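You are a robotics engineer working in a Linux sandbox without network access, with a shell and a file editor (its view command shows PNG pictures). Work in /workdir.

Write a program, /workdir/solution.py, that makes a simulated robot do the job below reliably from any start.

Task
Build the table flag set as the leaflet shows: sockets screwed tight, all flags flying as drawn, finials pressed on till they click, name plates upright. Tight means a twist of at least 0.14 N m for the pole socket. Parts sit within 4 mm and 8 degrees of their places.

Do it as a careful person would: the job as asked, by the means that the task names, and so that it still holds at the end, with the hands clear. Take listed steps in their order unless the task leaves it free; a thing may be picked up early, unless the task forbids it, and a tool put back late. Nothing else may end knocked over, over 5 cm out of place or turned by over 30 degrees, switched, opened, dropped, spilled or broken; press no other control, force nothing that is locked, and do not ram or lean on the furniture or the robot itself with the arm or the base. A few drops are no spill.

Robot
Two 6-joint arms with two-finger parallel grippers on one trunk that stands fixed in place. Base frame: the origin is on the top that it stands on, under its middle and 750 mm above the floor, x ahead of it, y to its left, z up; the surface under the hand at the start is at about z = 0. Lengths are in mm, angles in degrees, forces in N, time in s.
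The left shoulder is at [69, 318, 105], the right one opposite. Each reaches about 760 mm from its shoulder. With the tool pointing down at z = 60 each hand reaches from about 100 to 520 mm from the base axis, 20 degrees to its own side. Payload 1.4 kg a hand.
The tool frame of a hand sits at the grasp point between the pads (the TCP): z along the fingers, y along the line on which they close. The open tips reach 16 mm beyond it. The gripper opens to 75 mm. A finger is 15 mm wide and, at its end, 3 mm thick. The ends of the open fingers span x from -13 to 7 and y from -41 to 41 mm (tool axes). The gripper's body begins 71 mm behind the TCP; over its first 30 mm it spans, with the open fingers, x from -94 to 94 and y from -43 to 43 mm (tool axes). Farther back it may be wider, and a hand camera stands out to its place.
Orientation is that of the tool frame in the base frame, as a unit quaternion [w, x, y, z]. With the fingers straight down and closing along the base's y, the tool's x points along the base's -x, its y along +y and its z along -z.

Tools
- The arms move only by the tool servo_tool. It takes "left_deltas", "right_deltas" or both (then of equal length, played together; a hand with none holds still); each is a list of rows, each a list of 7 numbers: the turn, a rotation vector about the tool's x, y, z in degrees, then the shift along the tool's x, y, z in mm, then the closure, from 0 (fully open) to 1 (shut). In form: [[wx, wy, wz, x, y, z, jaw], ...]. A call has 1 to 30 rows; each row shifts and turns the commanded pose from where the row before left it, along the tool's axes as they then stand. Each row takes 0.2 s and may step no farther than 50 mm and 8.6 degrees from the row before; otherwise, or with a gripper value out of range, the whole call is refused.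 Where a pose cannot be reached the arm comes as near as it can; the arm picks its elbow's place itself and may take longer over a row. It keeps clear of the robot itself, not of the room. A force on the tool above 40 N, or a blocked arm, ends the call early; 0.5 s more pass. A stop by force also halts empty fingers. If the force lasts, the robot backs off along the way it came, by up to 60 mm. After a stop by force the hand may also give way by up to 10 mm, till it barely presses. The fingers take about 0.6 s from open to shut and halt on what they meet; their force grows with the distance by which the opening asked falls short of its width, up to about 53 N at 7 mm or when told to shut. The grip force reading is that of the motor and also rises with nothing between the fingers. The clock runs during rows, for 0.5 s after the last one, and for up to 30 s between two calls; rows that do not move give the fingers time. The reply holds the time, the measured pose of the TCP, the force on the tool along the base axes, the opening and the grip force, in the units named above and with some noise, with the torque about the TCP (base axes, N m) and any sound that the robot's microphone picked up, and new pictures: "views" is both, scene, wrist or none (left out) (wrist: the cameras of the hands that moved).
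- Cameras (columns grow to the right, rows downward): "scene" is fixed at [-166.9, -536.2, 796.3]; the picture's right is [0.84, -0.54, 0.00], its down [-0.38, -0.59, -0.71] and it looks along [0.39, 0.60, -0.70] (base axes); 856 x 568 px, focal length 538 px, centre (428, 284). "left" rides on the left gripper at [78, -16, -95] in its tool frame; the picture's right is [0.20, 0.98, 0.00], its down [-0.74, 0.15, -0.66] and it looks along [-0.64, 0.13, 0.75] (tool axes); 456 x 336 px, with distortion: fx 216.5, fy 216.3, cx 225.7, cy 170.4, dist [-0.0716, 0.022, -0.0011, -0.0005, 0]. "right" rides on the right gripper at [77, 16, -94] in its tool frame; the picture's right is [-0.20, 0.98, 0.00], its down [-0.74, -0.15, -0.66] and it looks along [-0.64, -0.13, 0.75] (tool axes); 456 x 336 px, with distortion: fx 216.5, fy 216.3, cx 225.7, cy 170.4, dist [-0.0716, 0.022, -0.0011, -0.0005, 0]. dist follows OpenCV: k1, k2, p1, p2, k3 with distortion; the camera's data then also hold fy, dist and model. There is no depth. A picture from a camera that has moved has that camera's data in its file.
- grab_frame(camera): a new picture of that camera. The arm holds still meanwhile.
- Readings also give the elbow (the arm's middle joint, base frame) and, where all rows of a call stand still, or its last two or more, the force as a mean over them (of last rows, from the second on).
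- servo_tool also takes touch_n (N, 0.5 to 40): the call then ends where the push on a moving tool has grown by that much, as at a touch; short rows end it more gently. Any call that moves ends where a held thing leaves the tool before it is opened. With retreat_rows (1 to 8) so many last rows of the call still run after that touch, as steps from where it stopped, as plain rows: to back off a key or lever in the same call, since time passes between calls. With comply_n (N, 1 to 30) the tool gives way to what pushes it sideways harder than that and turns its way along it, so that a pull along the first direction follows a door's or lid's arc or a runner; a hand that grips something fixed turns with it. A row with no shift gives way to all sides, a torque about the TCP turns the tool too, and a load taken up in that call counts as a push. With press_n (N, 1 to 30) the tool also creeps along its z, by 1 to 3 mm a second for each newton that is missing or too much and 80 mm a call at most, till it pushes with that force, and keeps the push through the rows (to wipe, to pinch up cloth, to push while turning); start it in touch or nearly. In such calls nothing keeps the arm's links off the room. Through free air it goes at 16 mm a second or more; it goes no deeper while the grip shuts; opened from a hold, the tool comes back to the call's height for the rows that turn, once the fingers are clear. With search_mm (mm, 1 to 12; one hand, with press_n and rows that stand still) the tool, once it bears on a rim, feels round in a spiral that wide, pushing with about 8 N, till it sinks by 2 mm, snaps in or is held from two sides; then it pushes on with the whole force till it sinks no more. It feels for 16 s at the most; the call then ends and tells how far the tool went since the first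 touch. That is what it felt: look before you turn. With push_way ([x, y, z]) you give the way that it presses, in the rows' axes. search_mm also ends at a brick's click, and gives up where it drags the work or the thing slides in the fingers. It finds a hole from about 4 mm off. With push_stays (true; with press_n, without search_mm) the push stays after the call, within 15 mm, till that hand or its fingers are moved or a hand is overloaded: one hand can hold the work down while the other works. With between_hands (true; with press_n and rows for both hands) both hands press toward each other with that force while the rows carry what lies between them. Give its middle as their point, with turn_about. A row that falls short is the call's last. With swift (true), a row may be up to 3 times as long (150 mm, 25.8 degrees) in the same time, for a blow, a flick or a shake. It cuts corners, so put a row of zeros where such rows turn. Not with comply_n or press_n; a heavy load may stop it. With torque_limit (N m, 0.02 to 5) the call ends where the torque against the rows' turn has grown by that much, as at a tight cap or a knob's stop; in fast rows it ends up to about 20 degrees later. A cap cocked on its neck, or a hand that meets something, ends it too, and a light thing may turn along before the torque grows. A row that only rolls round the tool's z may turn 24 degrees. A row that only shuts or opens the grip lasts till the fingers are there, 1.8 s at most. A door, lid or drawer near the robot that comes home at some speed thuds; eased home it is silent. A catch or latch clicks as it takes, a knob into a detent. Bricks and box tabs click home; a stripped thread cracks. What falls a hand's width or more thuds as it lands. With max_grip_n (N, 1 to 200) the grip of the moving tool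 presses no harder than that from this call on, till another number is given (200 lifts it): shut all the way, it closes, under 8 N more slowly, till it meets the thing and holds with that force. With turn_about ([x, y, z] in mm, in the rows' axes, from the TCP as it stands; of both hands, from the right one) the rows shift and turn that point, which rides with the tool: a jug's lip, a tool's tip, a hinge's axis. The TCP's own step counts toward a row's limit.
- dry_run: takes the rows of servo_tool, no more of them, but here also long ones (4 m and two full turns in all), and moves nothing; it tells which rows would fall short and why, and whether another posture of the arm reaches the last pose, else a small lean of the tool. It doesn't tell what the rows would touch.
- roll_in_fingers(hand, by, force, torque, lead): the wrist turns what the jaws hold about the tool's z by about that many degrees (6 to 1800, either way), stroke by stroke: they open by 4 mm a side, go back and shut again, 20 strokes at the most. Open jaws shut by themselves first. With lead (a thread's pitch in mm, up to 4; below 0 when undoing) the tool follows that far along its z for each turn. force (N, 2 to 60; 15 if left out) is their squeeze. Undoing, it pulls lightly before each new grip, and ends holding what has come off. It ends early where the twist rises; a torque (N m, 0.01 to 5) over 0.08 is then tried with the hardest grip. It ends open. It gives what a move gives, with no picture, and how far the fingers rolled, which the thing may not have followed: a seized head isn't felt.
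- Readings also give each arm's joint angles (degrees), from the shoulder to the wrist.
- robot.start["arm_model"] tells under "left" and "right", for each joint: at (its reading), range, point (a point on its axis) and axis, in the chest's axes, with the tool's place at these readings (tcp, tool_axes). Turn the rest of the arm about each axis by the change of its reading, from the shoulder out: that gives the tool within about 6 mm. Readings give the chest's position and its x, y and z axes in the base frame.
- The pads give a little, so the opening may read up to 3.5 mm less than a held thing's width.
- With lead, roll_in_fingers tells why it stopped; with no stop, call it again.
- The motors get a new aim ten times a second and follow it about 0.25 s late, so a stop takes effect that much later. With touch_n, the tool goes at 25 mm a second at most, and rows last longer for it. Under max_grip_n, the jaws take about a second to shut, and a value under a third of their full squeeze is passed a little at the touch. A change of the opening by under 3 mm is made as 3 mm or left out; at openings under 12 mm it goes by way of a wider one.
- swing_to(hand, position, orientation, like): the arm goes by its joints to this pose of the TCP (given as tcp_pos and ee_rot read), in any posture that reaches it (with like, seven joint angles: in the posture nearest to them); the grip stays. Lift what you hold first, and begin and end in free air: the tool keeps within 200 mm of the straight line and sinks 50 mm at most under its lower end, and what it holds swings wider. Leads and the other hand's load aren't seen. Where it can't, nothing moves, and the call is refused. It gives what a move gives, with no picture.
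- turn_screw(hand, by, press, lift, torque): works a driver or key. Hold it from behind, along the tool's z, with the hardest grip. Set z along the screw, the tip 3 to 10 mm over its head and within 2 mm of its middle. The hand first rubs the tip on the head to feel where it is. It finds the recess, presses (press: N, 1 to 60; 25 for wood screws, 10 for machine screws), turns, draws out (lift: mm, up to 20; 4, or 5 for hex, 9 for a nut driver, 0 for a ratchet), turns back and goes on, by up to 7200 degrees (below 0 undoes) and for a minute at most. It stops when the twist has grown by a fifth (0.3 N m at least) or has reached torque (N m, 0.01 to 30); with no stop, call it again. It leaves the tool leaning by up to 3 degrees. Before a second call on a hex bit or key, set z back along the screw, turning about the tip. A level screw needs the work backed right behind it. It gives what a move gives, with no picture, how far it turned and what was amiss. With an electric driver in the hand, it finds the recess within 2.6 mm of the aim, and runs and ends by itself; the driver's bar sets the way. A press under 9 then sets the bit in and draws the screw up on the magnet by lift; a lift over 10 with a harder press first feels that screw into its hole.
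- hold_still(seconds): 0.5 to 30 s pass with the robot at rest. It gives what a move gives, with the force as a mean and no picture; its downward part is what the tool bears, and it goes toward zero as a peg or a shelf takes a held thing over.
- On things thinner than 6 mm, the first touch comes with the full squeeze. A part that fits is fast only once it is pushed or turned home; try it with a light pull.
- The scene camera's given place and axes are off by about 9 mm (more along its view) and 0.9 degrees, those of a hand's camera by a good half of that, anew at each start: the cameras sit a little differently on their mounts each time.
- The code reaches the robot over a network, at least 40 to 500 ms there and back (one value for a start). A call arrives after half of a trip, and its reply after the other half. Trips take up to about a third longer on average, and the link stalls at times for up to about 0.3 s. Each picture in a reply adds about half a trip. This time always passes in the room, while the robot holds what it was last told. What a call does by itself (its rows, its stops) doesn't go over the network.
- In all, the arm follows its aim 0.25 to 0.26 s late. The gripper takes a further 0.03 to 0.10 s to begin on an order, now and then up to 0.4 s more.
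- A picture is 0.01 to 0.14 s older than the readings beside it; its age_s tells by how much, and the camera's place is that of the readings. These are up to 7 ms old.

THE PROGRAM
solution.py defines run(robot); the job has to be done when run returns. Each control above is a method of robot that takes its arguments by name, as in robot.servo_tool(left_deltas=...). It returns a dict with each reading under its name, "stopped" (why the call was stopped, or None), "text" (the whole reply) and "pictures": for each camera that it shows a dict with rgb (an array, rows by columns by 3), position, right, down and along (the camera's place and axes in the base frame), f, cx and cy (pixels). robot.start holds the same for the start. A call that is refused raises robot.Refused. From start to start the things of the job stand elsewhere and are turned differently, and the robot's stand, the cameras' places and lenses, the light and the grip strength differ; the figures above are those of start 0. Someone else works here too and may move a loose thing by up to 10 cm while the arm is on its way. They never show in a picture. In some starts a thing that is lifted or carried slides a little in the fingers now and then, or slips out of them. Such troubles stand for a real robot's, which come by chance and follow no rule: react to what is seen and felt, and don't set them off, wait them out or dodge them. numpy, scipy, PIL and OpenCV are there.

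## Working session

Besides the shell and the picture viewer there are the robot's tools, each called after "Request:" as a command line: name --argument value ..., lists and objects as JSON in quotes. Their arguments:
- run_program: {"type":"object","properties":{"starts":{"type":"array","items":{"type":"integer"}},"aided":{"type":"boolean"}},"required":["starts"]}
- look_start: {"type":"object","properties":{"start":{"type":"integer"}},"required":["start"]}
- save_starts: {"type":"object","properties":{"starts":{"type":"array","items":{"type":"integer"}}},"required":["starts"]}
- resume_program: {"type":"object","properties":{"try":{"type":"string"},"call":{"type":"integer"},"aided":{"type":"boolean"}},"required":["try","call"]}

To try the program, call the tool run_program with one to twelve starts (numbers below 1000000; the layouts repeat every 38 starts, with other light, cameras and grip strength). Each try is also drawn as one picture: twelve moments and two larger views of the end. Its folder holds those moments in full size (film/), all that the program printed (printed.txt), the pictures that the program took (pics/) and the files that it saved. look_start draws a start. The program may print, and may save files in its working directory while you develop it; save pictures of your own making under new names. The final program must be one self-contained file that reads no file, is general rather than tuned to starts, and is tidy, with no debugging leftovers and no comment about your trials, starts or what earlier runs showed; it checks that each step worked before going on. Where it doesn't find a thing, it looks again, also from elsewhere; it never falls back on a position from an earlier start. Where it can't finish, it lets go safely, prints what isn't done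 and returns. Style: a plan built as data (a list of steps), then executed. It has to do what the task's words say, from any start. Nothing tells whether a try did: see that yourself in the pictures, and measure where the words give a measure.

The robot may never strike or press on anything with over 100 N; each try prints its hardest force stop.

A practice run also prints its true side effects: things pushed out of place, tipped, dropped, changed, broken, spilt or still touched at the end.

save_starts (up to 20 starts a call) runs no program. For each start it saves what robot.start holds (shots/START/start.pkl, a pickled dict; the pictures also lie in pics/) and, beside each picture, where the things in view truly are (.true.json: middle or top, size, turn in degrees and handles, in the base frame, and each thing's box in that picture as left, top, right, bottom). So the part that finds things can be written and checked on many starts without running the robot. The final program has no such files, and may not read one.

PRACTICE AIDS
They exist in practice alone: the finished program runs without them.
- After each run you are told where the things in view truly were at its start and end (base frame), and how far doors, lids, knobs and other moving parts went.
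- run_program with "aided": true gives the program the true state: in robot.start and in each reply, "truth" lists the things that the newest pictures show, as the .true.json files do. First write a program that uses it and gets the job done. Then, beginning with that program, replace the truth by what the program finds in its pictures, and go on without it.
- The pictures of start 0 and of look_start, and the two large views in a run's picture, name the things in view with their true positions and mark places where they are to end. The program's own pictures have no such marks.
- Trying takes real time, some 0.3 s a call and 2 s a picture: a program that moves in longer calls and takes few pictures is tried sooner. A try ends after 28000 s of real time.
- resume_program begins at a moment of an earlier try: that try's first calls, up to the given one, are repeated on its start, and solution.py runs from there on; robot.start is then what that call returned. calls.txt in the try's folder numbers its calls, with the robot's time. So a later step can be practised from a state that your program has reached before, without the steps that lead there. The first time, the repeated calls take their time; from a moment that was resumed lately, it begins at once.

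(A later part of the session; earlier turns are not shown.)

```bash
cd /workdir && cat > e26.py <<'E'
from ed import *
sub('r_plates','(-28, -14, 0, 14, 28), [25],','(-28, -14, 0, 14, 28), [27],')
between('r_plates','LEVELLING = ','\n\n\ndef plate_errand','''TIPS_HEIGHT = SLOT_TOP + 10  # where the fingertips are on a plate that stands in its slot
SLIDING = ((0.8, 1, DIP), (1.5, 1, DIP))  # newtons down, share of the push toward the slot's end, dip and yaw
LEVELLING = ((2.5, 0.6, 4), (3, 0.6, 1), (4, 0.4, -1, 2), (4, 0.3, -1, -2), (7, 0, 0))''')
between('r_plates','def level_plate','def lettering','''def level_plate(arm, level, end, force):
    """Slides the dipped corner of the held plate against the slot's end and lets the other one down; tells whether the hand got down."""
    def corner():
        return carry(inverse(level) @ arm.held.pose, [(end * PLATE_END, 0, 0)])[0]

    level = level @ shift(y=corner()[Y])
    push(arm, 0, dipped(level, end, 0, DIP) @ arm.grasp)
    print("    slid", force, corner())
    for stage in SLIDING + LEVELLING:
        down, share, *angles = stage
        if stage in SLIDING + LEVELLING[:1]:
            reached = end * corner()[X] - PLATE_END
        load = share * force * end * level[:3, X] - down * UP
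        push(arm, length(load), dipped(level, end, reached, *angles) @ arm.grasp, unit(load), max_grip_n=20)
        print("    pushed to", stage, corner() - (end * PLATE_END, 0, 0), offset(level, arm.held.pose)[3:], arm.width)
    proud = (arm.tool - level @ arm.grasp)[Z, 3]
    push(arm, 0)
    return proud < 3


''')
between('r_plates','def plate_stance','def stand_plate','''def plate_stance(cell, plate):
    """Reads a plate in its slot from the side. Gives the end that is lower and the sense of its lean (1, -1 or 0 each), or None if it isn't there."""
    point, views, readings = plate.middle(), [], np.zeros((0, 3))
    for _ in range(4):
        views.append(cell.look_at(point, 180, skip=[plate], apart_from=views, along=plate.pose[:3, Y], elevation=33))
        base = sight_stand(cell, cell.base, views[-1:], point)
        view = views[-1].moved(cell.base.pose @ inverse(base.pose), 0.4) if base.support > 0.6 else views[-1]
        eye, (dip, rise, clearness) = unit(view.camera[:3, 3] - point) @ plate.pose[:3, :3], lettering(plate, view)
        aside = -rise * eye[Y] / max(eye[Z], 0.55 * abs(eye[Y])) * (base.support > 0.6)
        print("    lettering", dip, rise, clearness, "aside", aside, "way", eye, view is views[-1])
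        if clearness > 0.6:
            readings = np.vstack([readings, (clearness, dip, aside)])
        if readings[:, 0].sum() > 1.6:
            dip, aside = np.average(readings[:, 1:], 0, readings[:, 0])
            return (np.sign(dip), 0) if abs(dip) > 3.2 else (0, -np.sign(aside) * (abs(aside) > 2.3))
    return None


''')
sub('r_plates','''    for slide in (6, 9, 12, 12):
        if not level_plate(arm, cell.base.pose @ level, end, slide):
            continue
        seated = arm.tool
''','''    for count in range(4):
        got_down = any(level_plate(arm, cell.base.pose @ level, end, force) for force in (1.6 + 0.3 * count, 2.6))
        seated = arm.tool
''')
between('r_plates','''        if stance is None:''','''        let_go_at, end =''','''        if stance is None and (got_down or count):
            return check_seat(cell, plate.kind, k)
        lower_end, leaning = stance or (end, 0)
        if not lower_end and (not leaning or count > 1):
            return
        del cell.mounted[plate.kind, k]
        tips = moved_balls(seated, SHUT_FINGERS)
        seated = shift(z=TIPS_HEIGHT + 4 * abs(lower_end) - (tips[:, Z] - tips[:, 3]).min()) @ seated
        cell.go(arm, arm.postures(cell.base.pose @ seated @ shift(z=-APPROACH)), 26)
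        sight_base(cell, [arm.look()], plate.middle())
        plate.pose = dipped(cell.base.pose @ level, lower_end, 0, PROUD)
        take_hold(arm, plate, Move(0, arm, PLATE_GRIPS, inverse(plate.pose) @ cell.base.pose @ seated, plate.pose))
''')
sub('m_fitting','''def push(arm, force, at=None, **options):
    """Bears straight down with a force, where''','''def push(arm, force, at=None, way=-UP, **options):
    """Bears down or another way with a force, where''')
sub('m_fitting','arm.push_offset(posture, force)\n','arm.push_offset(posture, force, way)\n')
sub('i_cell','square_to=None, elevation=55, rate=None):\n        """A picture of a point from about that distance, from another side than some views, or square to a direction.',
 'square_to=None, along=None, elevation=55, rate=None):\n        """A picture of a point from about that distance: from another side than some views, square to a direction or along a line.')
sub('i_cell','count = 6000 if rate else 1500','count = 6000 if rate or along is not None else 1500')
sub('i_cell','''            good = np.flatnonzero((arm.leeway''','''            if along is not None:
                costs += 10 * (1 - np.abs(rays @ along))
            good = np.flatnonzero((arm.leeway''')
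sub('l_handling','if after.support < 0.3:','if after.support < 0.6 * before.support:')
# plates in their racks
sub('l_handling','def locate(cell, thing):','''def in_rack(cell, plate, views):
    """A name plate fitted as it may stand in its rack, level or with one end up on the rim; then set upright, as the pads will set it."""
    level, others = cell.all(FLAG_BOARD)[0].pose @ shift(*RACKS[PLATES.index(plate.kind)], BOARD_TOP), cell.others(plate)
    stances = [(0, 0), *itertools.product((-6, 6), (-7, 0, 7))]
    fits = [fit_thing(plate.kind, level @ shift(z=0.78 * abs(dip)) @ turn(Y, dip) @ turn(X, leaning), views, others, (3, 3, 0.3, 0.3, 0.3, 2))
            for dip, leaning in stances]
    best, (_, leaning) = max(zip(fits, stances), key=lambda choice: np.nan_to_num(choice[0].support) + 0.12 * (choice[0] is fits[0]))
    best.pose = best.pose @ shift(z=10) @ turn(X, -leaning) @ shift(z=-10)
    return best


def locate(cell, thing):''')
sub('l_handling','''            known = fit_thing(kind, thing.pose, views, others)
''','''            known = in_rack(cell, thing, views) if kind in PLATES and board and board.kind is FLAG_BOARD else None
            if known is None or lean(thing.pose) > 30 and not known.support > 0.8:
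                known = fit_thing(kind, thing.pose, views, others)
''')
between('l_handling','''            elif kind in PLATES and board:  # its rack''','''            return views''','')
E
python e26.py && grep -n "push(arm" src/*.py | cut -c1-170 && python build.py dev.py x3.py && cat > t126.py <<'E'
# rack fits on the first views of plates in all runs
from vv import *
from tt import truth_at
import re,types
for f in sorted(glob.glob('runs/04[134]_*/out.txt')):
    run=f.split('/')[1]; txt=open(f).read(); cs=calls(run)
    for m in re.finditer(r'== ck (\d+) .* stand the (\w+) plate',txt):
        ck=int(m[1]); k=int(m[2]=='Germany'); use=[c for c in cs if c>ck]
        vs=[]
        for c in use[:8]:
            v=vload(run,c); pl=[t for t in v.things if t.kind is PLATES[k]][0]
            if v.held is None and length(v.camera[:3,3]-pl.middle())<300 and v.shows([pl.middle()])>0.5: vs.append(v)
            if len(vs)==2: break
        if len(vs)<2: continue
        th=vs[0].things; pl=[t for t in th if t.kind is PLATES[k]][0]
        cell=types.SimpleNamespace(all=lambda *ks:[t for t in th if t.kind in ks],others=lambda p:[t for t in th if t is not p and t.kind.name!='room not yet seen'])
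        old=fit_thing(pl.kind,pl.pose,vs,cell.others(pl)); new=in_rack(cell,pl,vs); B=inverse(cell.all(FLAG_BOARD)[0].pose@shift(*RACKS[k],8))
        tr=[(t['centre'][2],t['tilt']) for t in truth_at(run,use[0]) if m[2].lower()+' name' in t['name'] and 'tilt' in t][:1]
        print(run[2:],ck,k,f'old {old.support:.2f} lean {lean(old.pose):.0f}',carry(B@old.pose,[(0,0,27)])[0].round(1),f'new {new.support:.2f} dip {lean(new.pose):.0f}',carry(B@new.pose,[(0,0,27)])[0].round(1),tr)
E
python t126.py
```

```text
src/m_fitting.py:135:            push(arm, 4)
src/m_fitting.py:165:def push(arm, force, at=None, way=-UP, **options):
src/q_finials.py:48:        push(arm, force)
src/q_finials.py:50:    push(arm, 0)
src/r_plates.py:55:    push(arm, 0, dipped(level, end, 0, DIP) @ arm.grasp)
src/r_plates.py:62:        push(arm, length(load), dipped(level, end, reached, *angles) @ arm.grasp, unit(load), max_grip_n=20)
src/r_plates.py:65:    push(arm, 0)
src/r_plates.py:112:        push(arm, 0, plate.pose @ turn(X, let_go_at - np.degrees(plate.pose[Z, Y])) @ arm.grasp)
1_start63 907 0 old 0.86 lean 3 [ 0.4  0.8 28.2] new 0.79 dip 1 [-0.3  0.9 27.1] [(25.0, 0)]
1_start63 929 1 old 0.89 lean 3 [ 1.5 -0.8 23.5] new 0.99 dip 0 [ 0.9  0.3 27.2] [(25.0, 0)]
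1_start63 974 0 old 0.69 lean 7 [ 2.5  0.1 24.7] new 0.81 dip 0 [ 2.  -0.2 27. ] [(25.0, 0)]
1_start63 984 0 old 0.91 lean 2 [ 1.3 -0.  24.5] new 0.86 dip 0 [ 0.9 -0.1 26.7] [(25.0, 0)]
1_start63 994 0 old 0.97 lean 8 [ 0.5 -1.1 25.2] new 0.91 dip 0 [ 0.8 -0.1 27.1] [(25.0, 0)]
1_start63 1004 0 old 0.85 lean 6 [ 2.2 -1.5 23.8] new 0.89 dip 0 [ 0.7 -0.2 27.1] [(25.0, 0)]
1_start63 1015 0 old 0.93 lean 4 [ 1.2 -0.1 25.9] new 0.93 dip 0 [ 1.5 -0.5 26.9] [(25.0, 0)]
1_start73 841 0 old 0.95 lean 4 [-0.  -0.1 25.6] new 0.95 dip 0 [-0.5  0.1 27. ] [(25.0, 0)]
1_start73 878 1 old 0.92 lean 6 [ 0.2 -2.4 23.9] new 0.90 dip 0 [-0.9 -0.7 27. ] [(25.0, 0)]
1_start75 1016 0 old 0.81 lean 3 [-0.3 -0.7 25.2] new 0.77 dip 0 [-0.2 -0.9 26.8] [(25.0, 0)]
1_start75 1056 1 old 0.98 lean 3 [-0.5 -0.2 20.9] new 0.94 dip 0 [-0.7 -1.3 27. ] [(25.0, 0)]
1_start77 801 0 old 0.86 lean 1 [ 0.   0.3 27. ] new 0.87 dip 0 [ 0.2  0.2 27. ] [(25.0, 0)]
1_start77 857 1 old 0.88 lean 10 [ 0.2 -0.5 24.9] new 0.91 dip 0 [ 0.1  0.4 27. ] [(25.0, 0)]
1_start77 877 1 old 0.62 lean 6 [ 3.5 -5.5 29.8] new 0.90 dip 0 [ 1.9  0.5 26.9] [(25.0, 0)]
1_start78 902 0 old 0.92 lean 2 [-0.2 -0.1 26.1] new 0.90 dip 0 [-0.6  0.2 26.9] [(25.0, 0)]
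1_start78 945 1 old 0.98 lean 1 [ 0.9  0.3 25.9] new 0.98 dip 0 [-0.4  0.4 27. ] [(25.0, 0)]
3_start63 1081 0 old 0.89 lean 1 [ 0.5  0.4 23.6] new 0.82 dip 0 [-0.5 -2.  26.9] [(25.0, 0)]
3_start63 1181 1 old 0.88 lean 6 [-0.1  0.7 22.2] new 0.97 dip 0 [ 0.8  0.7 27. ] [(25.0, 0)]
3_start67 938 0 old 0.93 lean 1 [-1.1 -0.8 26. ] new 0.93 dip 0 [-1.  -0.4 26.9] [(25.0, 0)]
3_start67 978 1 old 0.83 lean 6 [-0.3 -0.  24. ] new 0.95 dip 0 [-0.4 -0.1 27. ] [(25.0, 0)]
3_start68 1059 0 old 0.82 lean 5 [ 0.4 -1.9 21.7] new 0.86 dip 0 [ 0.2 -1.2 26.8] [(25.0, 0)]
3_start68 1074 1 old 0.99 lean 2 [-0.6 -0.9 26.7] new 0.99 dip 0 [-0.7 -0.9 26.9] [(25.0, 0)]
3_start68 1111 0 old 0.98 lean 0 [ 0.3 -1.3 24.2] new 0.89 dip 0 [ 0.  -0.7 26.9] [(25.0, 0)]
3_start72 795 0 old 0.69 lean 7 [ 0.9 -0.9 26.3] new 0.81 dip 0 [ 1.  -0.7 27. ] [(25.0, 0)]
3_start72 845 1 old 0.99 lean 0 [ 0.5 -1.3 27.2] new 0.97 dip 0 [ 0.5 -1.2 27. ] [(25.0, 0)]
3_start86 799 0 old 0.78 lean 3 [-3.2 -0.2 26.5] new 0.80 dip 1 [-3.1  0.2 26.9] [(25.0, 0)]
3_start86 847 1 old 0.96 lean 1 [-2.5 -1.2 26.2] new 0.95 dip 1 [-2.7 -1.1 26.8] [(25.0, 0)]
3_start86 904 0 old 0.74 lean 5 [-176.8  379.9   44.3] new nan dip 1 [ 0.  0. 27.] [(44.0, 6)]
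3_start86 926 0 old 0.80 lean 10 [-177.6  378.8   43.9] new nan dip 1 [ 0.  0. 27.] [(44.0, 6)]
3_start86 936 0 old 0.84 lean 8 [-177.6  382.7   41. ] new nan dip 1 [ 0.  0. 27.] [(44.0, 6)]
3_start86 948 0 old 0.85 lean 10 [-177.4  378.7   43.9] new nan dip 1 [ 0.  0. 27.] [(44.0, 6)]
3_start86 960 0 old 0.81 lean 6 [-177.4  379.2   44.5] new nan dip 1 [ 0.  0. 27.] [(44.0, 6)]
3_start87 886 0 old 0.91 lean 9 [-0.7 -0.5 24.9] new 0.82 dip 0 [-0.5  0.6 27. ] [(25.0, 0)]
3_start87 968 1 old 0.93 lean 2 [-0.2  1.1 25.9] new 0.96 dip 0 [-0.3  1.3 26.8] [(25.0, 0)]
3_start89 723 0 old 0.91 lean 1 [-1.  1. 27.] new 0.92 dip 0 [-1.  1. 27.] [(25.0, 0)]
3_start89 764 1 old 0.86 lean 4 [ 0.  -0.6 23.9] new 0.96 dip 0 [-1.8  0.9 27. ] [(25.0, 0)]
3_start90 946 0 old 0.93 lean 1 [-3.5  1.2 25.1] new 0.93 dip 1 [-3.6  1.  26.8] [(25.0, 0)]
3_start90 983 1 old 0.97 lean 1 [-4.1  0.8 20.1] new 0.94 dip 1 [-3.9  0.7 26.7] [(25.0, 0)]
3_start90 997 1 old 0.94 lean 8 [-4.3  1.1 18.8] new 0.96 dip 1 [-3.7  0.1 26.8] [(25.0, 0)]
3_start90 1010 1 old 0.98 lean 3 [-3.9  0.7 16.3] new 0.99 dip 1 [-2.9  0.9 26.8] [(25.0, 0)]
3_start90 1025 1 old 0.99 lean 1 [-4.2  0.7 19.5] new 0.98 dip 1 [-2.3  1.5 26.9] [(25.0, 0)]
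3_start91 912 0 old 0.84 lean 1 [-0.4  0.7 27.3] new 0.80 dip 0 [-0.7  1.  27. ] [(25.0, 0)]
3_start91 955 1 old 0.97 lean 2 [-0.8  0.9 24.4] new 0.99 dip 0 [-0.3  1.3 27. ] [(25.0, 0)]
3_start92 994 0 old 0.91 lean 1 [-2.2  0.3 27.1] new 0.92 dip 0 [-2.2  0.3 27. ] [(25.0, 0)]
3_start92 1035 1 old 0.97 lean 7 [-2.4 -1.1 25.5] new 0.99 dip 0 [-1.9  0.1 27.1] [(25.0, 0)]
4_start69 1073 0 old 0.83 lean 12 [-1.5 -0.  24.3] new 0.78 dip 0 [-1.4  1.2 26.9] [(25.0, 0)]
4_start69 1112 1 old 0.53 lean 3 [ 1.2 -0.8 24.1] new 0.77 dip 6 [-4.  -1.8 31.1] [(30.0, 10)]
4_start69 1132 1 old 0.48 lean 7 [ 2.9 -1.5 28.9] new 0.96 dip 6 [ 0.4  0.7 31.2] [(30.0, 10)]
4_start69 1145 1 old 0.71 lean 89 [ -1.6 -31.2   9.4] new 0.94 dip 6 [-0.4 -1.8 31.3] [(30.0, 10)]
4_start69 1174 1 old 0.69 lean 91 [  0.9 -31.7   7.7] new 0.77 dip 0 [ 1.9 -2.  27. ] [(30.0, 10)]
4_start69 1189 1 old 0.66 lean 94 [ -1.8 -13.    3.5] new 0.86 dip 6 [-3.3  0.2 31.4] [(30.0, 6)]
4_start69 1235 1 old 0.65 lean 78 [ -3.  -13.5  11.3] new 0.85 dip 1 [-0.6 -1.5 26.9] [(30.0, 10)]
4_start86 875 0 old 0.77 lean 3 [-0.9  1.1 30.5] new 0.69 dip 0 [-1.3  0.8 27.1] [(25.0, 0)]
4_start86 935 1 old 0.83 lean 5 [ 0.3 -0.4 22.9] new 0.96 dip 0 [ 0.1 -0.7 27. ] [(25.0, 0)]
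4_start88 1290 0 old 0.89 lean 1 [-0.5 -0.  22.5] new 0.67 dip 0 [-0.5  0.5 26.9] [(25.0, 0)]
4_start88 1326 1 old 0.88 lean 4 [ 1.8 -0.9 26.5] new 0.89 dip 0 [ 0.5 -0.1 26.8] [(25.0, 0)]
4_start93 930 0 old 0.94 lean 3 [ 1.9 -1.3 27.1] new 0.93 dip 0 [ 1.4 -0.8 26.9] [(25.0, 0)]
4_start93 974 1 old 0.98 lean 4 [-0.2 -0.9 23.1] new 0.99 dip 0 [ 0.1 -0.7 27.1] [(25.0, 0)]
4_start95 964 0 old 0.96 lean 4 [-0.4 -1.8 24.8] new 0.81 dip 0 [-0.5 -0.9 27. ] [(25.0, 0)]
4_start95 1007 1 old 0.97 lean 1 [-0.9 -1.3 24.2] new 0.97 dip 0 [-0.7 -0.9 26.9] [(25.0, 0)]
4_start96 783 0 old 0.91 lean 1 [-0.2  0.1 26.6] new 0.94 dip 0 [-0.2  0.2 26.9] [(25.0, 0)]
4_start96 821 1 old 0.98 lean 1 [-1.9  0.2 25.3] new 0.97 dip 0 [-1.7  0.4 26.8] [(25.0, 0)]
4_start96 934 1 old 0.79 lean 2 [-79.7 433.5  43.9] new 0.31 dip 6 [-2.6 -2.4 31.5] [(70.0, 7)]
4_start97 891 0 old 0.85 lean 2 [ 0.2  0.2 25. ] new 0.86 dip 0 [ 0.1  0.6 26.9] [(25.0, 0)]
4_start97 938 1 old 0.96 lean 4 [-1.6  0.3 22.5] new 0.96 dip 0 [-1.   0.7 27. ] [(25.0, 0)]
4_start99 1027 0 old 0.34 lean 4 [-2.1 -0.3 25.6] new 0.35 dip 0 [-2.3 -0.7 27. ] [(25.0, 0)]
4_start99 1101 1 old 0.93 lean 1 [ 1.1 -0.5 23.7] new 0.94 dip 0 [ 0.5 -0.2 26.9] [(25.0, 0)]
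```

```bash
cd /workdir && ls && wc -l src/*
```

```text
D.py
S.py
__pycache__
al.py
ba.py
build.py
cal0.py
ck.py
cl.py
dev.py
dv.py
e1.py
e13.py
e14.py
e15.py
e16.py
e17.py
e18.py
e19.py
e2.py
e20.py
e21.py
e22.py
e23.py
e24.py
e25.py
e26.py
e3.py
e4.py
e5.py
e6.py
e7.py
e8.py
e9.py
ed.py
fake.py
feas.py
fit.py
kin.py
lag.py
lc.py
lg.py
mon.sh
mont.py
off.py
old
ortho.py
path.py
pics
runs
seg.sh
sfm.py
shapefit.py
shots
show.py
sm.py
solution.py
src
src_036
src_037
src_040
src_041
src_042
src_043
src_044
start0
t10.py
t100.py
t101.py
t102.py
t103.py
t104.py
t105.py
t106.py
t107.py
t108.py
t109.py
t11.py
t110.py
t111.py
t112.py
t113.py
t114.py
t115.py
t116.py
t117.py
t118.py
t119.py
t12.py
t120.py
t121.py
t122.py
t123.py
t124.py
t125.py
t126.py
t13.py
t14.py
t15.py
t16.py
t17.py
t18.py
t19.py
t20.py
t21.py
t22.py
t23.py
t24.py
t25.py
t26.py
t27.py
t28.py
t29.py
t3.py
t30.py
t31.py
t32.py
t33.py
t34.py
t35.py
t36.py
t37.py
t38.py
t39.py
t4.py
t40.py
t41.py
t42.py
t43.py
t44.py
t45.py
t46.py
t47.py
t48.py
t49.py
t5.py
t50.py
t51.py
t52.py
t53.py
t54.py
t55.py
t56.py
t57.py
t58.py
t59.py
t6.py
t60.py
t61.py
t62.py
t63.py
t64.py
t65.py
t66.py
t67.py
t68.py
t69.py
t7.py
t70.py
t71.py
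t72.py
t73.py
t74.py
t75.py
t76.py
t77.py
t78.py
t79.py
t8.py
t80.py
t81.py
t82.py
t83.py
t84.py
t85.py
t86.py
t87.py
t88.py
t89.py
t9.py
t90.py
t91.py
t92.py
t93.py
t94.py
t95.py
t96.py
t97.py
t98.py
t99.py
t_finger.py
t_finger2.py
t_post.py
tend.py
truth.py
tt.py
v
verify.py
vp.py
vq.py
vside.py
vv.py
x1.py
x2.py
x3.py
x4.py
x5.py
x6.py
x7.py
x8.py
xlib.py
   156 src/a_geometry.py
   160 src/b_shapes.py
    30 src/c_colours.py
   269 src/d_vision.py
   177 src/e_calibration.py
   240 src/f_arm.py
   109 src/g_planning.py
    52 src/h_parts.py
   273 src/h_search.py
   220 src/i_cell.py
   148 src/j_moves.py
    78 src/k_stock.py
   566 src/l_handling.py
   190 src/m_fitting.py
   105 src/n_sockets.py
   214 src/o_poles.py
   253 src/p_flags.py
    60 src/q_finials.py
   131 src/r_plates.py
   100 src/s_plan.py
  3531 total
```

```bash
cd /workdir && cat src/p_flags.py
```

```text
# ---------------------------------------------------------------- flags

SLEEVE_GRIPS = Grips(FLAGS[0], 14.6, 28, 20, lambda x, height, tilt, depth: ((height - 30) / 20) ** 2 + ((abs(tilt) - 65) / 50) ** 2 + ((depth - 6) / 7) ** 2,
                     [0], (22, 36, 48), ROUND, both_ways(range(30, 151, 10)), (4, 9), rolls=True)
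PINCH_GRIPS = Grips(FLAGS[0], 14.6, 22, 20, lambda x, height, tilt, depth: 8 / np.maximum(overhang(tilt, depth), 0.1) + ((height - 30) / 20) ** 2 + ((abs(tilt) - 90) / 16) ** 2,
                    [0], (18, 30, 42), both_ways([*range(52, 73, 4), *range(108, 129, 4)]), both_ways(range(70, 111, 10)), np.arange(11.5, 16, 0.7), press=2.5, rolls=True)
CLOTH_GRIPS = Grips(FLAGS[0], 1.2, 18, 20, lambda x, height, tilt, depth: 1 + ((x - 30) / 35) ** 2 + ((abs(tilt) - 55) / 60) ** 2,
                    (25, 50, 78), (14, 30, 46), (0, 180), np.arange(-170, 171, 10), (8,))
FLAG_END_GRIPS = Grips(FLAGS[0], 60, 72, 15, lambda x, height, tilt, depth: 2 + ((depth - 8) / 7) ** 2,
                       [0], [0], (0, 180), np.arange(-180, 180, 7.5), (6, 9.5, 12), shift(z=30) @ turn(X, 90))
FLAG_GRIPS = (SLEEVE_GRIPS, PINCH_GRIPS, CLOTH_GRIPS, FLAG_END_GRIPS)
FLAG_RESTS = tuple((lying, (0, -10, 10)) for lying in FLAGS[0].rests[1:])
CLOTH_TOP = COLLAR_TOP + 58
PULL, TUGS, ROCKING = 70.0, (8, 16, 23, 29), 16.0  # the room, the forces and the degrees to and fro for drawing one flag from another


def free_swing(cell, flag, k):
    """The angles from the base's x, to either side, at which a flag can hang on its pole and still be swung home."""
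    angles = np.arange(0, 360, 10)
    balls = moved_balls(seat(cell, STUDS[k], COLLAR_TOP) @ turn(Z, angles), flag.kind.balls)
    free = gap_to_things(balls, cell.others(flag, cell.mounted[POLE, k])) > 2
    return np.r_[0, angles[1:][np.cumprod(free[1:]) > 0], -angles[1:][np.cumprod(free[:0:-1]) > 0]]


def flag_errand(cell, flag, k):
    yaws = np.unique(wrap(free_swing(cell, flag, k)))
    goals = seat(cell, STUDS[k], COLLAR_TOP) @ turn(Z, yaws)
    cloths = [obstacle("cloth", other.kind.solids[1:], other.pose) for other in cell.all(*FLAGS) if other in cell.mounted.values()]
    gaps = gap_to_things(moved_balls(goals, flag.kind.balls[flag.kind.balls[:, X] > 10]), cloths)
    goal_costs = (yaws != 0) * (1 + np.abs(yaws) / 70 + 8 * ramp(gaps, 16, 3))

    def move(arm, grips, grasps, costs):
        return None if grips is FLAG_END_GRIPS else cheapest_move(cell, arm, flag, grips, grasps, costs, goals, goal_costs, POLE_TOP - COLLAR_TOP + 17)

    return Errand(flag, FLAG_GRIPS, 40, move, FLAG_RESTS)


def covered(cell, flag):
    """Whether another loose flag lies on this one."""
    others = [other for other in cell.loose(*FLAGS) if other is not flag]
    rising = moved_balls(shift(z=np.array([10, 20, 30])) @ flag.pose, flag.kind.balls)
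    return not cell.holder(flag) and gap_to_things(rising, others).min() < -0.5


def wedging(poses, other):
    """How deep the cloth of a flag at these poses is in the sleeve of another, or the other's cloth in its sleeve."""
    cloth, relative = np.column_stack(grid(np.linspace(7, 91, 22), [0], np.linspace(2, 58, 15))), inverse(other.pose) @ poses
    return -np.min([FLAGS[0].solids[0].distance(carry(T, cloth)).min(-1) for T in (relative, inverse(relative))], 0)


def stuck_to(flag, flags, depth=2.5):
    return [other for other in flags if other is not flag and wedging(flag.pose, other) > depth]


def junction(flag, other):
    """Where two flags are stuck together, as a frame whose y is square to the cloth that sticks in a sleeve."""
    spots = np.column_stack(grid(np.linspace(7, 91, 43), [0], np.linspace(2, 58, 29)))
    gaps = [FLAGS[0].solids[0].distance(carry(inverse(two.pose) @ one.pose, spots)) for one, two in ((flag, other), (other, flag))]
    cloth, gaps = min(zip((flag, other), gaps), key=lambda pair: np.sort(pair[1])[:20].sum())
    return cloth.pose @ shift(*spots[gaps < max(gaps.min(), 0) + 1].mean(0))


def way_out(flag, other, handy=np.zeros(3)):
    """The direction, in a flag's frame and along the cloth that is stuck, in which it soon comes free of another; best near a handy one."""
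    ways = (junction(flag, other) @ turn(Y, np.arange(0, 360, 10)))[:, :3, X]
    stuck = wedging(pose(position=ways[:, None] * np.arange(100, -1, -4)[:, None]) @ flag.pose, other) > -3
    return ways[(stuck.argmax(1) + ways @ (3 * unit(flag.middle() - other.middle()) + 12 * handy)).argmax()] @ flag.pose[:3, :3]


def grip_against(way):
    """The move of an errand that wants a thing in a hand which can draw it that way, in the thing's frame, along its fingers."""
    return lambda arm, grips, grasps, costs: any_grip(arm, grips, grasps, costs + 5 * (1 + grasps[:, :3, Z] @ way))


def tug(giver, taker, way):
    """Has two hands draw their flags apart ever harder, one of them rocking its flag; tells whether they came apart."""
    hands, joint = (giver, taker), junction(taker.held, giver.held)
    starts = [hand.tool for hand in hands]

    def bear(hand, force, tool):
        posture = hand.postures(tool)
        aim = hand.build.read_joints(posture, 0) + hand.push_offset(posture, force, way)
        hand.servo(np.linspace(hand.aim, aim, int(np.abs(aim - hand.aim).max() / 2.5) + 3)[1:])
        return offset(starts[0] @ inverse(giver.tool) @ taker.tool @ inverse(starts[1]) @ joint, joint)[:3] @ way

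    for hand in hands:
        hand.set_opening(0, max_grip_n=200)
    parted = False
    try:
        for force, angle in itertools.product(TUGS, ROCKING * np.array([0, 1, -1, 1, -1, 1, -1, 0])):
            rocked = joint @ turn(Y, angle) @ inverse(joint) @ starts[1]
            if angle == 0:
                bear(giver, -force, starts[0])
            apart = bear(taker, force, rocked if taker.leeway(taker.solve(rocked)) > 0 else starts[1])
            print(f"    tug {force} {angle} apart {apart:.1f}", untwist(inverse(joint) @ starts[0] @ inverse(giver.tool) @ taker.tool @ inverse(starts[1]) @ joint), giver.force, taker.force, giver.width, taker.width)
            if apart > 38:
                bear(giver, 0, starts[0])
                parted = bear(taker, 0, shift(*PULL * way) @ starts[1]) > PULL - 12
                break
    finally:
        for hand, start in zip(hands, starts) if not parted else ():
            bear(hand, 0, start)
    return parted


def pull_apart(cell, knot):
    """Lifts flags that are stuck together, passes them on till a hand has a firm grip on the midmost, and pulls the others off it."""
    poses, links = {flag: flag.pose for flag in knot}, {flag: len(stuck_to(flag, knot)) for flag in knot}
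    first = easiest(cell, [Errand(flag, FLAG_GRIPS[:3], 40, grip_against(way_out(flag, stuck_to(flag, knot)[0]))) for flag in knot])
    arm = fetch(cell, first.thing.kind, lambda *_: first, None).arm
    while len(poses) > 1:
        arm.riders = {flag: inverse(poses[arm.held]) @ at for flag, at in poses.items() if flag is not arm.held}
        arm.set_opening(0)
        midmost, taker = links[arm.held] >= len(poses) - 1, cell.other(arm)
        flag = (min if midmost else max)(arm.riders, key=links.get)
        way = way_out(flag, arm.held, arm.tool[:3, Z])
        pulls = midmost and arm.grips is not PINCH_GRIPS
        print("    tangle", arm.name, arm.held.kind.name, flag.kind.name, pulls, way, flag.pose[:3, :3] @ way @ arm.tool[:3, :3])
        meet(cell, arm, Errand(flag, (CLOTH_GRIPS, SLEEVE_GRIPS), 0, grip_against(way)), PULL * way * pulls)
        if not pulls:
            arm.riders, taker.riders = {}, {other: inverse(poses[flag]) @ at for other, at in poses.items() if other is not flag}
            hand_over(cell, arm)
            arm = taker
            continue
        riders, arm.riders = arm.riders, {other: at for other, at in arm.riders.items() if other is not flag}
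        try:
            if not tug(arm, taker, flag.pose[:3, :3] @ way):
                raise Trouble("the flags don't come apart")
        except Trouble:
            let_go(taker)
            arm.riders = riders
            withdraw(taker, 50)
            cell.park(taker)
            raise
        del poses[flag]
        cell.busy = None
        check_grip(taker)
        put_away(cell, taker)
    put_away(cell, arm)


def untangle_flags(cell):
    flags = cell.all(*FLAGS)
    for count in range(4):
        for arm in cell.arms:
            if arm.held is not None:
                put_away(cell, arm)
        for flag in flags:
            if count or cell.troubles or stuck_to(flag, flags, -3):
                locate(cell, flag)
        knot = [flag for flag in flags if stuck_to(flag, flags)]
        if not knot:
            return
        pull_apart(cell, knot)
    raise Trouble("the flags don't come apart")


def hang_flag(cell, k):
    flag = cell.all(FLAGS[k])[0]
    if covered(cell, flag) and not cell.troubles:
        raise Trouble(f"the {flag.kind.name} lies under another")
    if (FLAGS[k - 1], k - 1) in cell.mounted:
        fly_flag(cell, k - 1, 25, 65)  # the end of its cloth leaves no room for a finger
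    move = fetch(cell, FLAGS[k], flag_errand, k)
    arm = move.arm
    print("    flag yaw", heading(inverse(cell.base.pose) @ move.goal), arm.grips.width, arm.grips.opening)
    Insertion(cell, move, Thing(BARE_TOP, seat(cell, STUDS[k], POLE_TOP)), POLE_TOP - COLLAR_TOP, (1.3, 1.3), 10).run()
    lower(arm, seat(cell, STUDS[k], COLLAR_TOP), POLE_TOP - COLLAR_TOP, 20, max_grip_n=4)
    let_go(arm)
    flag.pose, cell.mounted[flag.kind, k] = seat(cell, STUDS[k], COLLAR_TOP) @ turn(Z, heading(inverse(cell.base.pose) @ flag.pose)), flag
    withdraw(arm)


def sight_flag(cell, k):
    """Finds how a flag hangs on its pole, and gives its angle from the base's x."""
    flag, pole = cell.mounted[FLAGS[k], k], cell.mounted[POLE, k]
    hung = seat(cell, STUDS[k], COLLAR_TOP) @ turn(Z, heading(inverse(cell.base.pose) @ flag.pose))
    views, others = [], cell.others(flag, pole)
    for count in (2, 1, 1):
        views = look_round(cell, carry(hung, [(35, 0, 40)])[0], 190, count, views, skip=[flag, pole], elevation=50)
        best = max((fit_thing(flag.kind, start, views, others, (1.5, 1.5, 1, 1.2, 1.2, 8), pivot=(0, 0, 0))
                    for start in [hung] + likely_turns(flag.kind, hung, views, np.arange(0, 360, 4))), key=lambda seen: seen.score + seen.support)
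        print(f"    flag seen {best.score:.2f} {best.support:.2f}", untwist(inverse(seat(cell, STUDS[k], COLLAR_TOP)) @ best.pose))
        if best.support > 0.6:
            break
    if not best.support > 0.4:
        check_seat(cell, flag.kind, k)
        raise Trouble(f"the {flag.kind.name} is not to be seen on its pole")
    flag.pose = best.pose
    return heading(inverse(cell.base.pose) @ flag.pose)


def best_push(cell, k, start, end):
    """An arm and a path of its tool that push the cloth from one angle round to another, or else half of the way."""
    flag, axis, way = cell.mounted[FLAGS[k], k], seat(cell, STUDS[k], CLOTH_TOP), np.sign(end - start)
    axis[:2, 3] = flag.at(0, 0, 52)[:2] if abs(start) < 30 else cell.mounted[POLE, k].at(0, 0, 135)[:2]

    def path(postures, radius, angles):
        return touching_poses(axis @ turn(Z, angles) @ shift(radius) @ turn(Z, 90 - 90 * way), postures, 13)

    choices = []
    for share, radius, arm in itertools.product((1, 0.5), (72, 55, 38), cell.free_arms()):
        if choices and share < 1:
            break
        ends = start - 12 * way, start + share * (end - start)
        space = cell.space(arm, arm.hand(0), [flag])
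        space.things.append(obstacle("sleeve", flag.kind.solids[:1], flag.pose))
        cost, posture = best_poke(space, path(POKES, radius, np.linspace(*ends, int(abs(ends[1] - ends[0]) / 25) + 2)), 40)
        if np.isfinite(cost):
            angles = ends[0] + (ends[1] - ends[0]) * np.r_[0, eased(int(abs(ends[1] - ends[0]) / 3) + 3)]
            choices.append((cost + (72 - radius) / 12, arm, path(posture[None], radius, angles)[0]))
    if not choices:
        raise Trouble(f"no finger gets to the {flag.kind.name}")
    return min(choices, key=lambda choice: choice[0])[1:]


def fly_flag(cell, k, within=3, goal=0):
    """Swings a flag round its pole with a fingertip till it flies along the base, or at an angle to it; tells how many pushes that took."""
    flag, way, overshoot = cell.mounted[FLAGS[k], k], 0, 0
    for count in range(8):
        angle, cell.zones = sight_flag(cell, k), []
        if abs(angle - goal) < max(within, 0.7 * count):
            return count
        overshoot = np.clip(overshoot + 0.8 * way * (angle - goal), -5, 5) if abs(angle - goal) < 8 else 0
        swing = free_swing(cell, flag, k)
        if abs(angle) > 90 and not swing.min() - 20 < angle < swing.max() + 20:
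            angle -= np.sign(angle) * 360
        way = np.sign(goal - angle)
        arm, tools = best_push(cell, k, angle, goal - way * min(overshoot, abs(goal - angle) - 0.5))
        print("    push", arm.name, angle, 180 - lean(tools[0]), len(tools))
        cell.go(arm, arm.postures(shift(z=POKE_RISE) @ tools[0]), 0)
        poke(arm, tools)
        flag.pose = seat(cell, STUDS[k], COLLAR_TOP) @ turn(Z, goal)
        cell.zones = [obstacle("swing of the cloth", [lathe([(0, 93), (60, 93)])], flag.pose)]
    raise Trouble(f"the {flag.kind.name} doesn't stay where it is pushed")


def fit_flag(cell, k):
    if (FLAGS[k], k) not in cell.mounted:
        hang_flag(cell, k)
    fly_flag(cell, k)
    if (FLAGS[k - 1], k - 1) in cell.mounted:
        fly_flag(cell, k - 1)


def check_flags(cell):
    """Looks at every flag again, and sets right those that have been brushed aside."""
    for _ in range(3):
        if not sum(fly_flag(cell, k, 4) for k in (2, 1, 0)):
            return
    raise Trouble("the flags don't all stay along the base")
```

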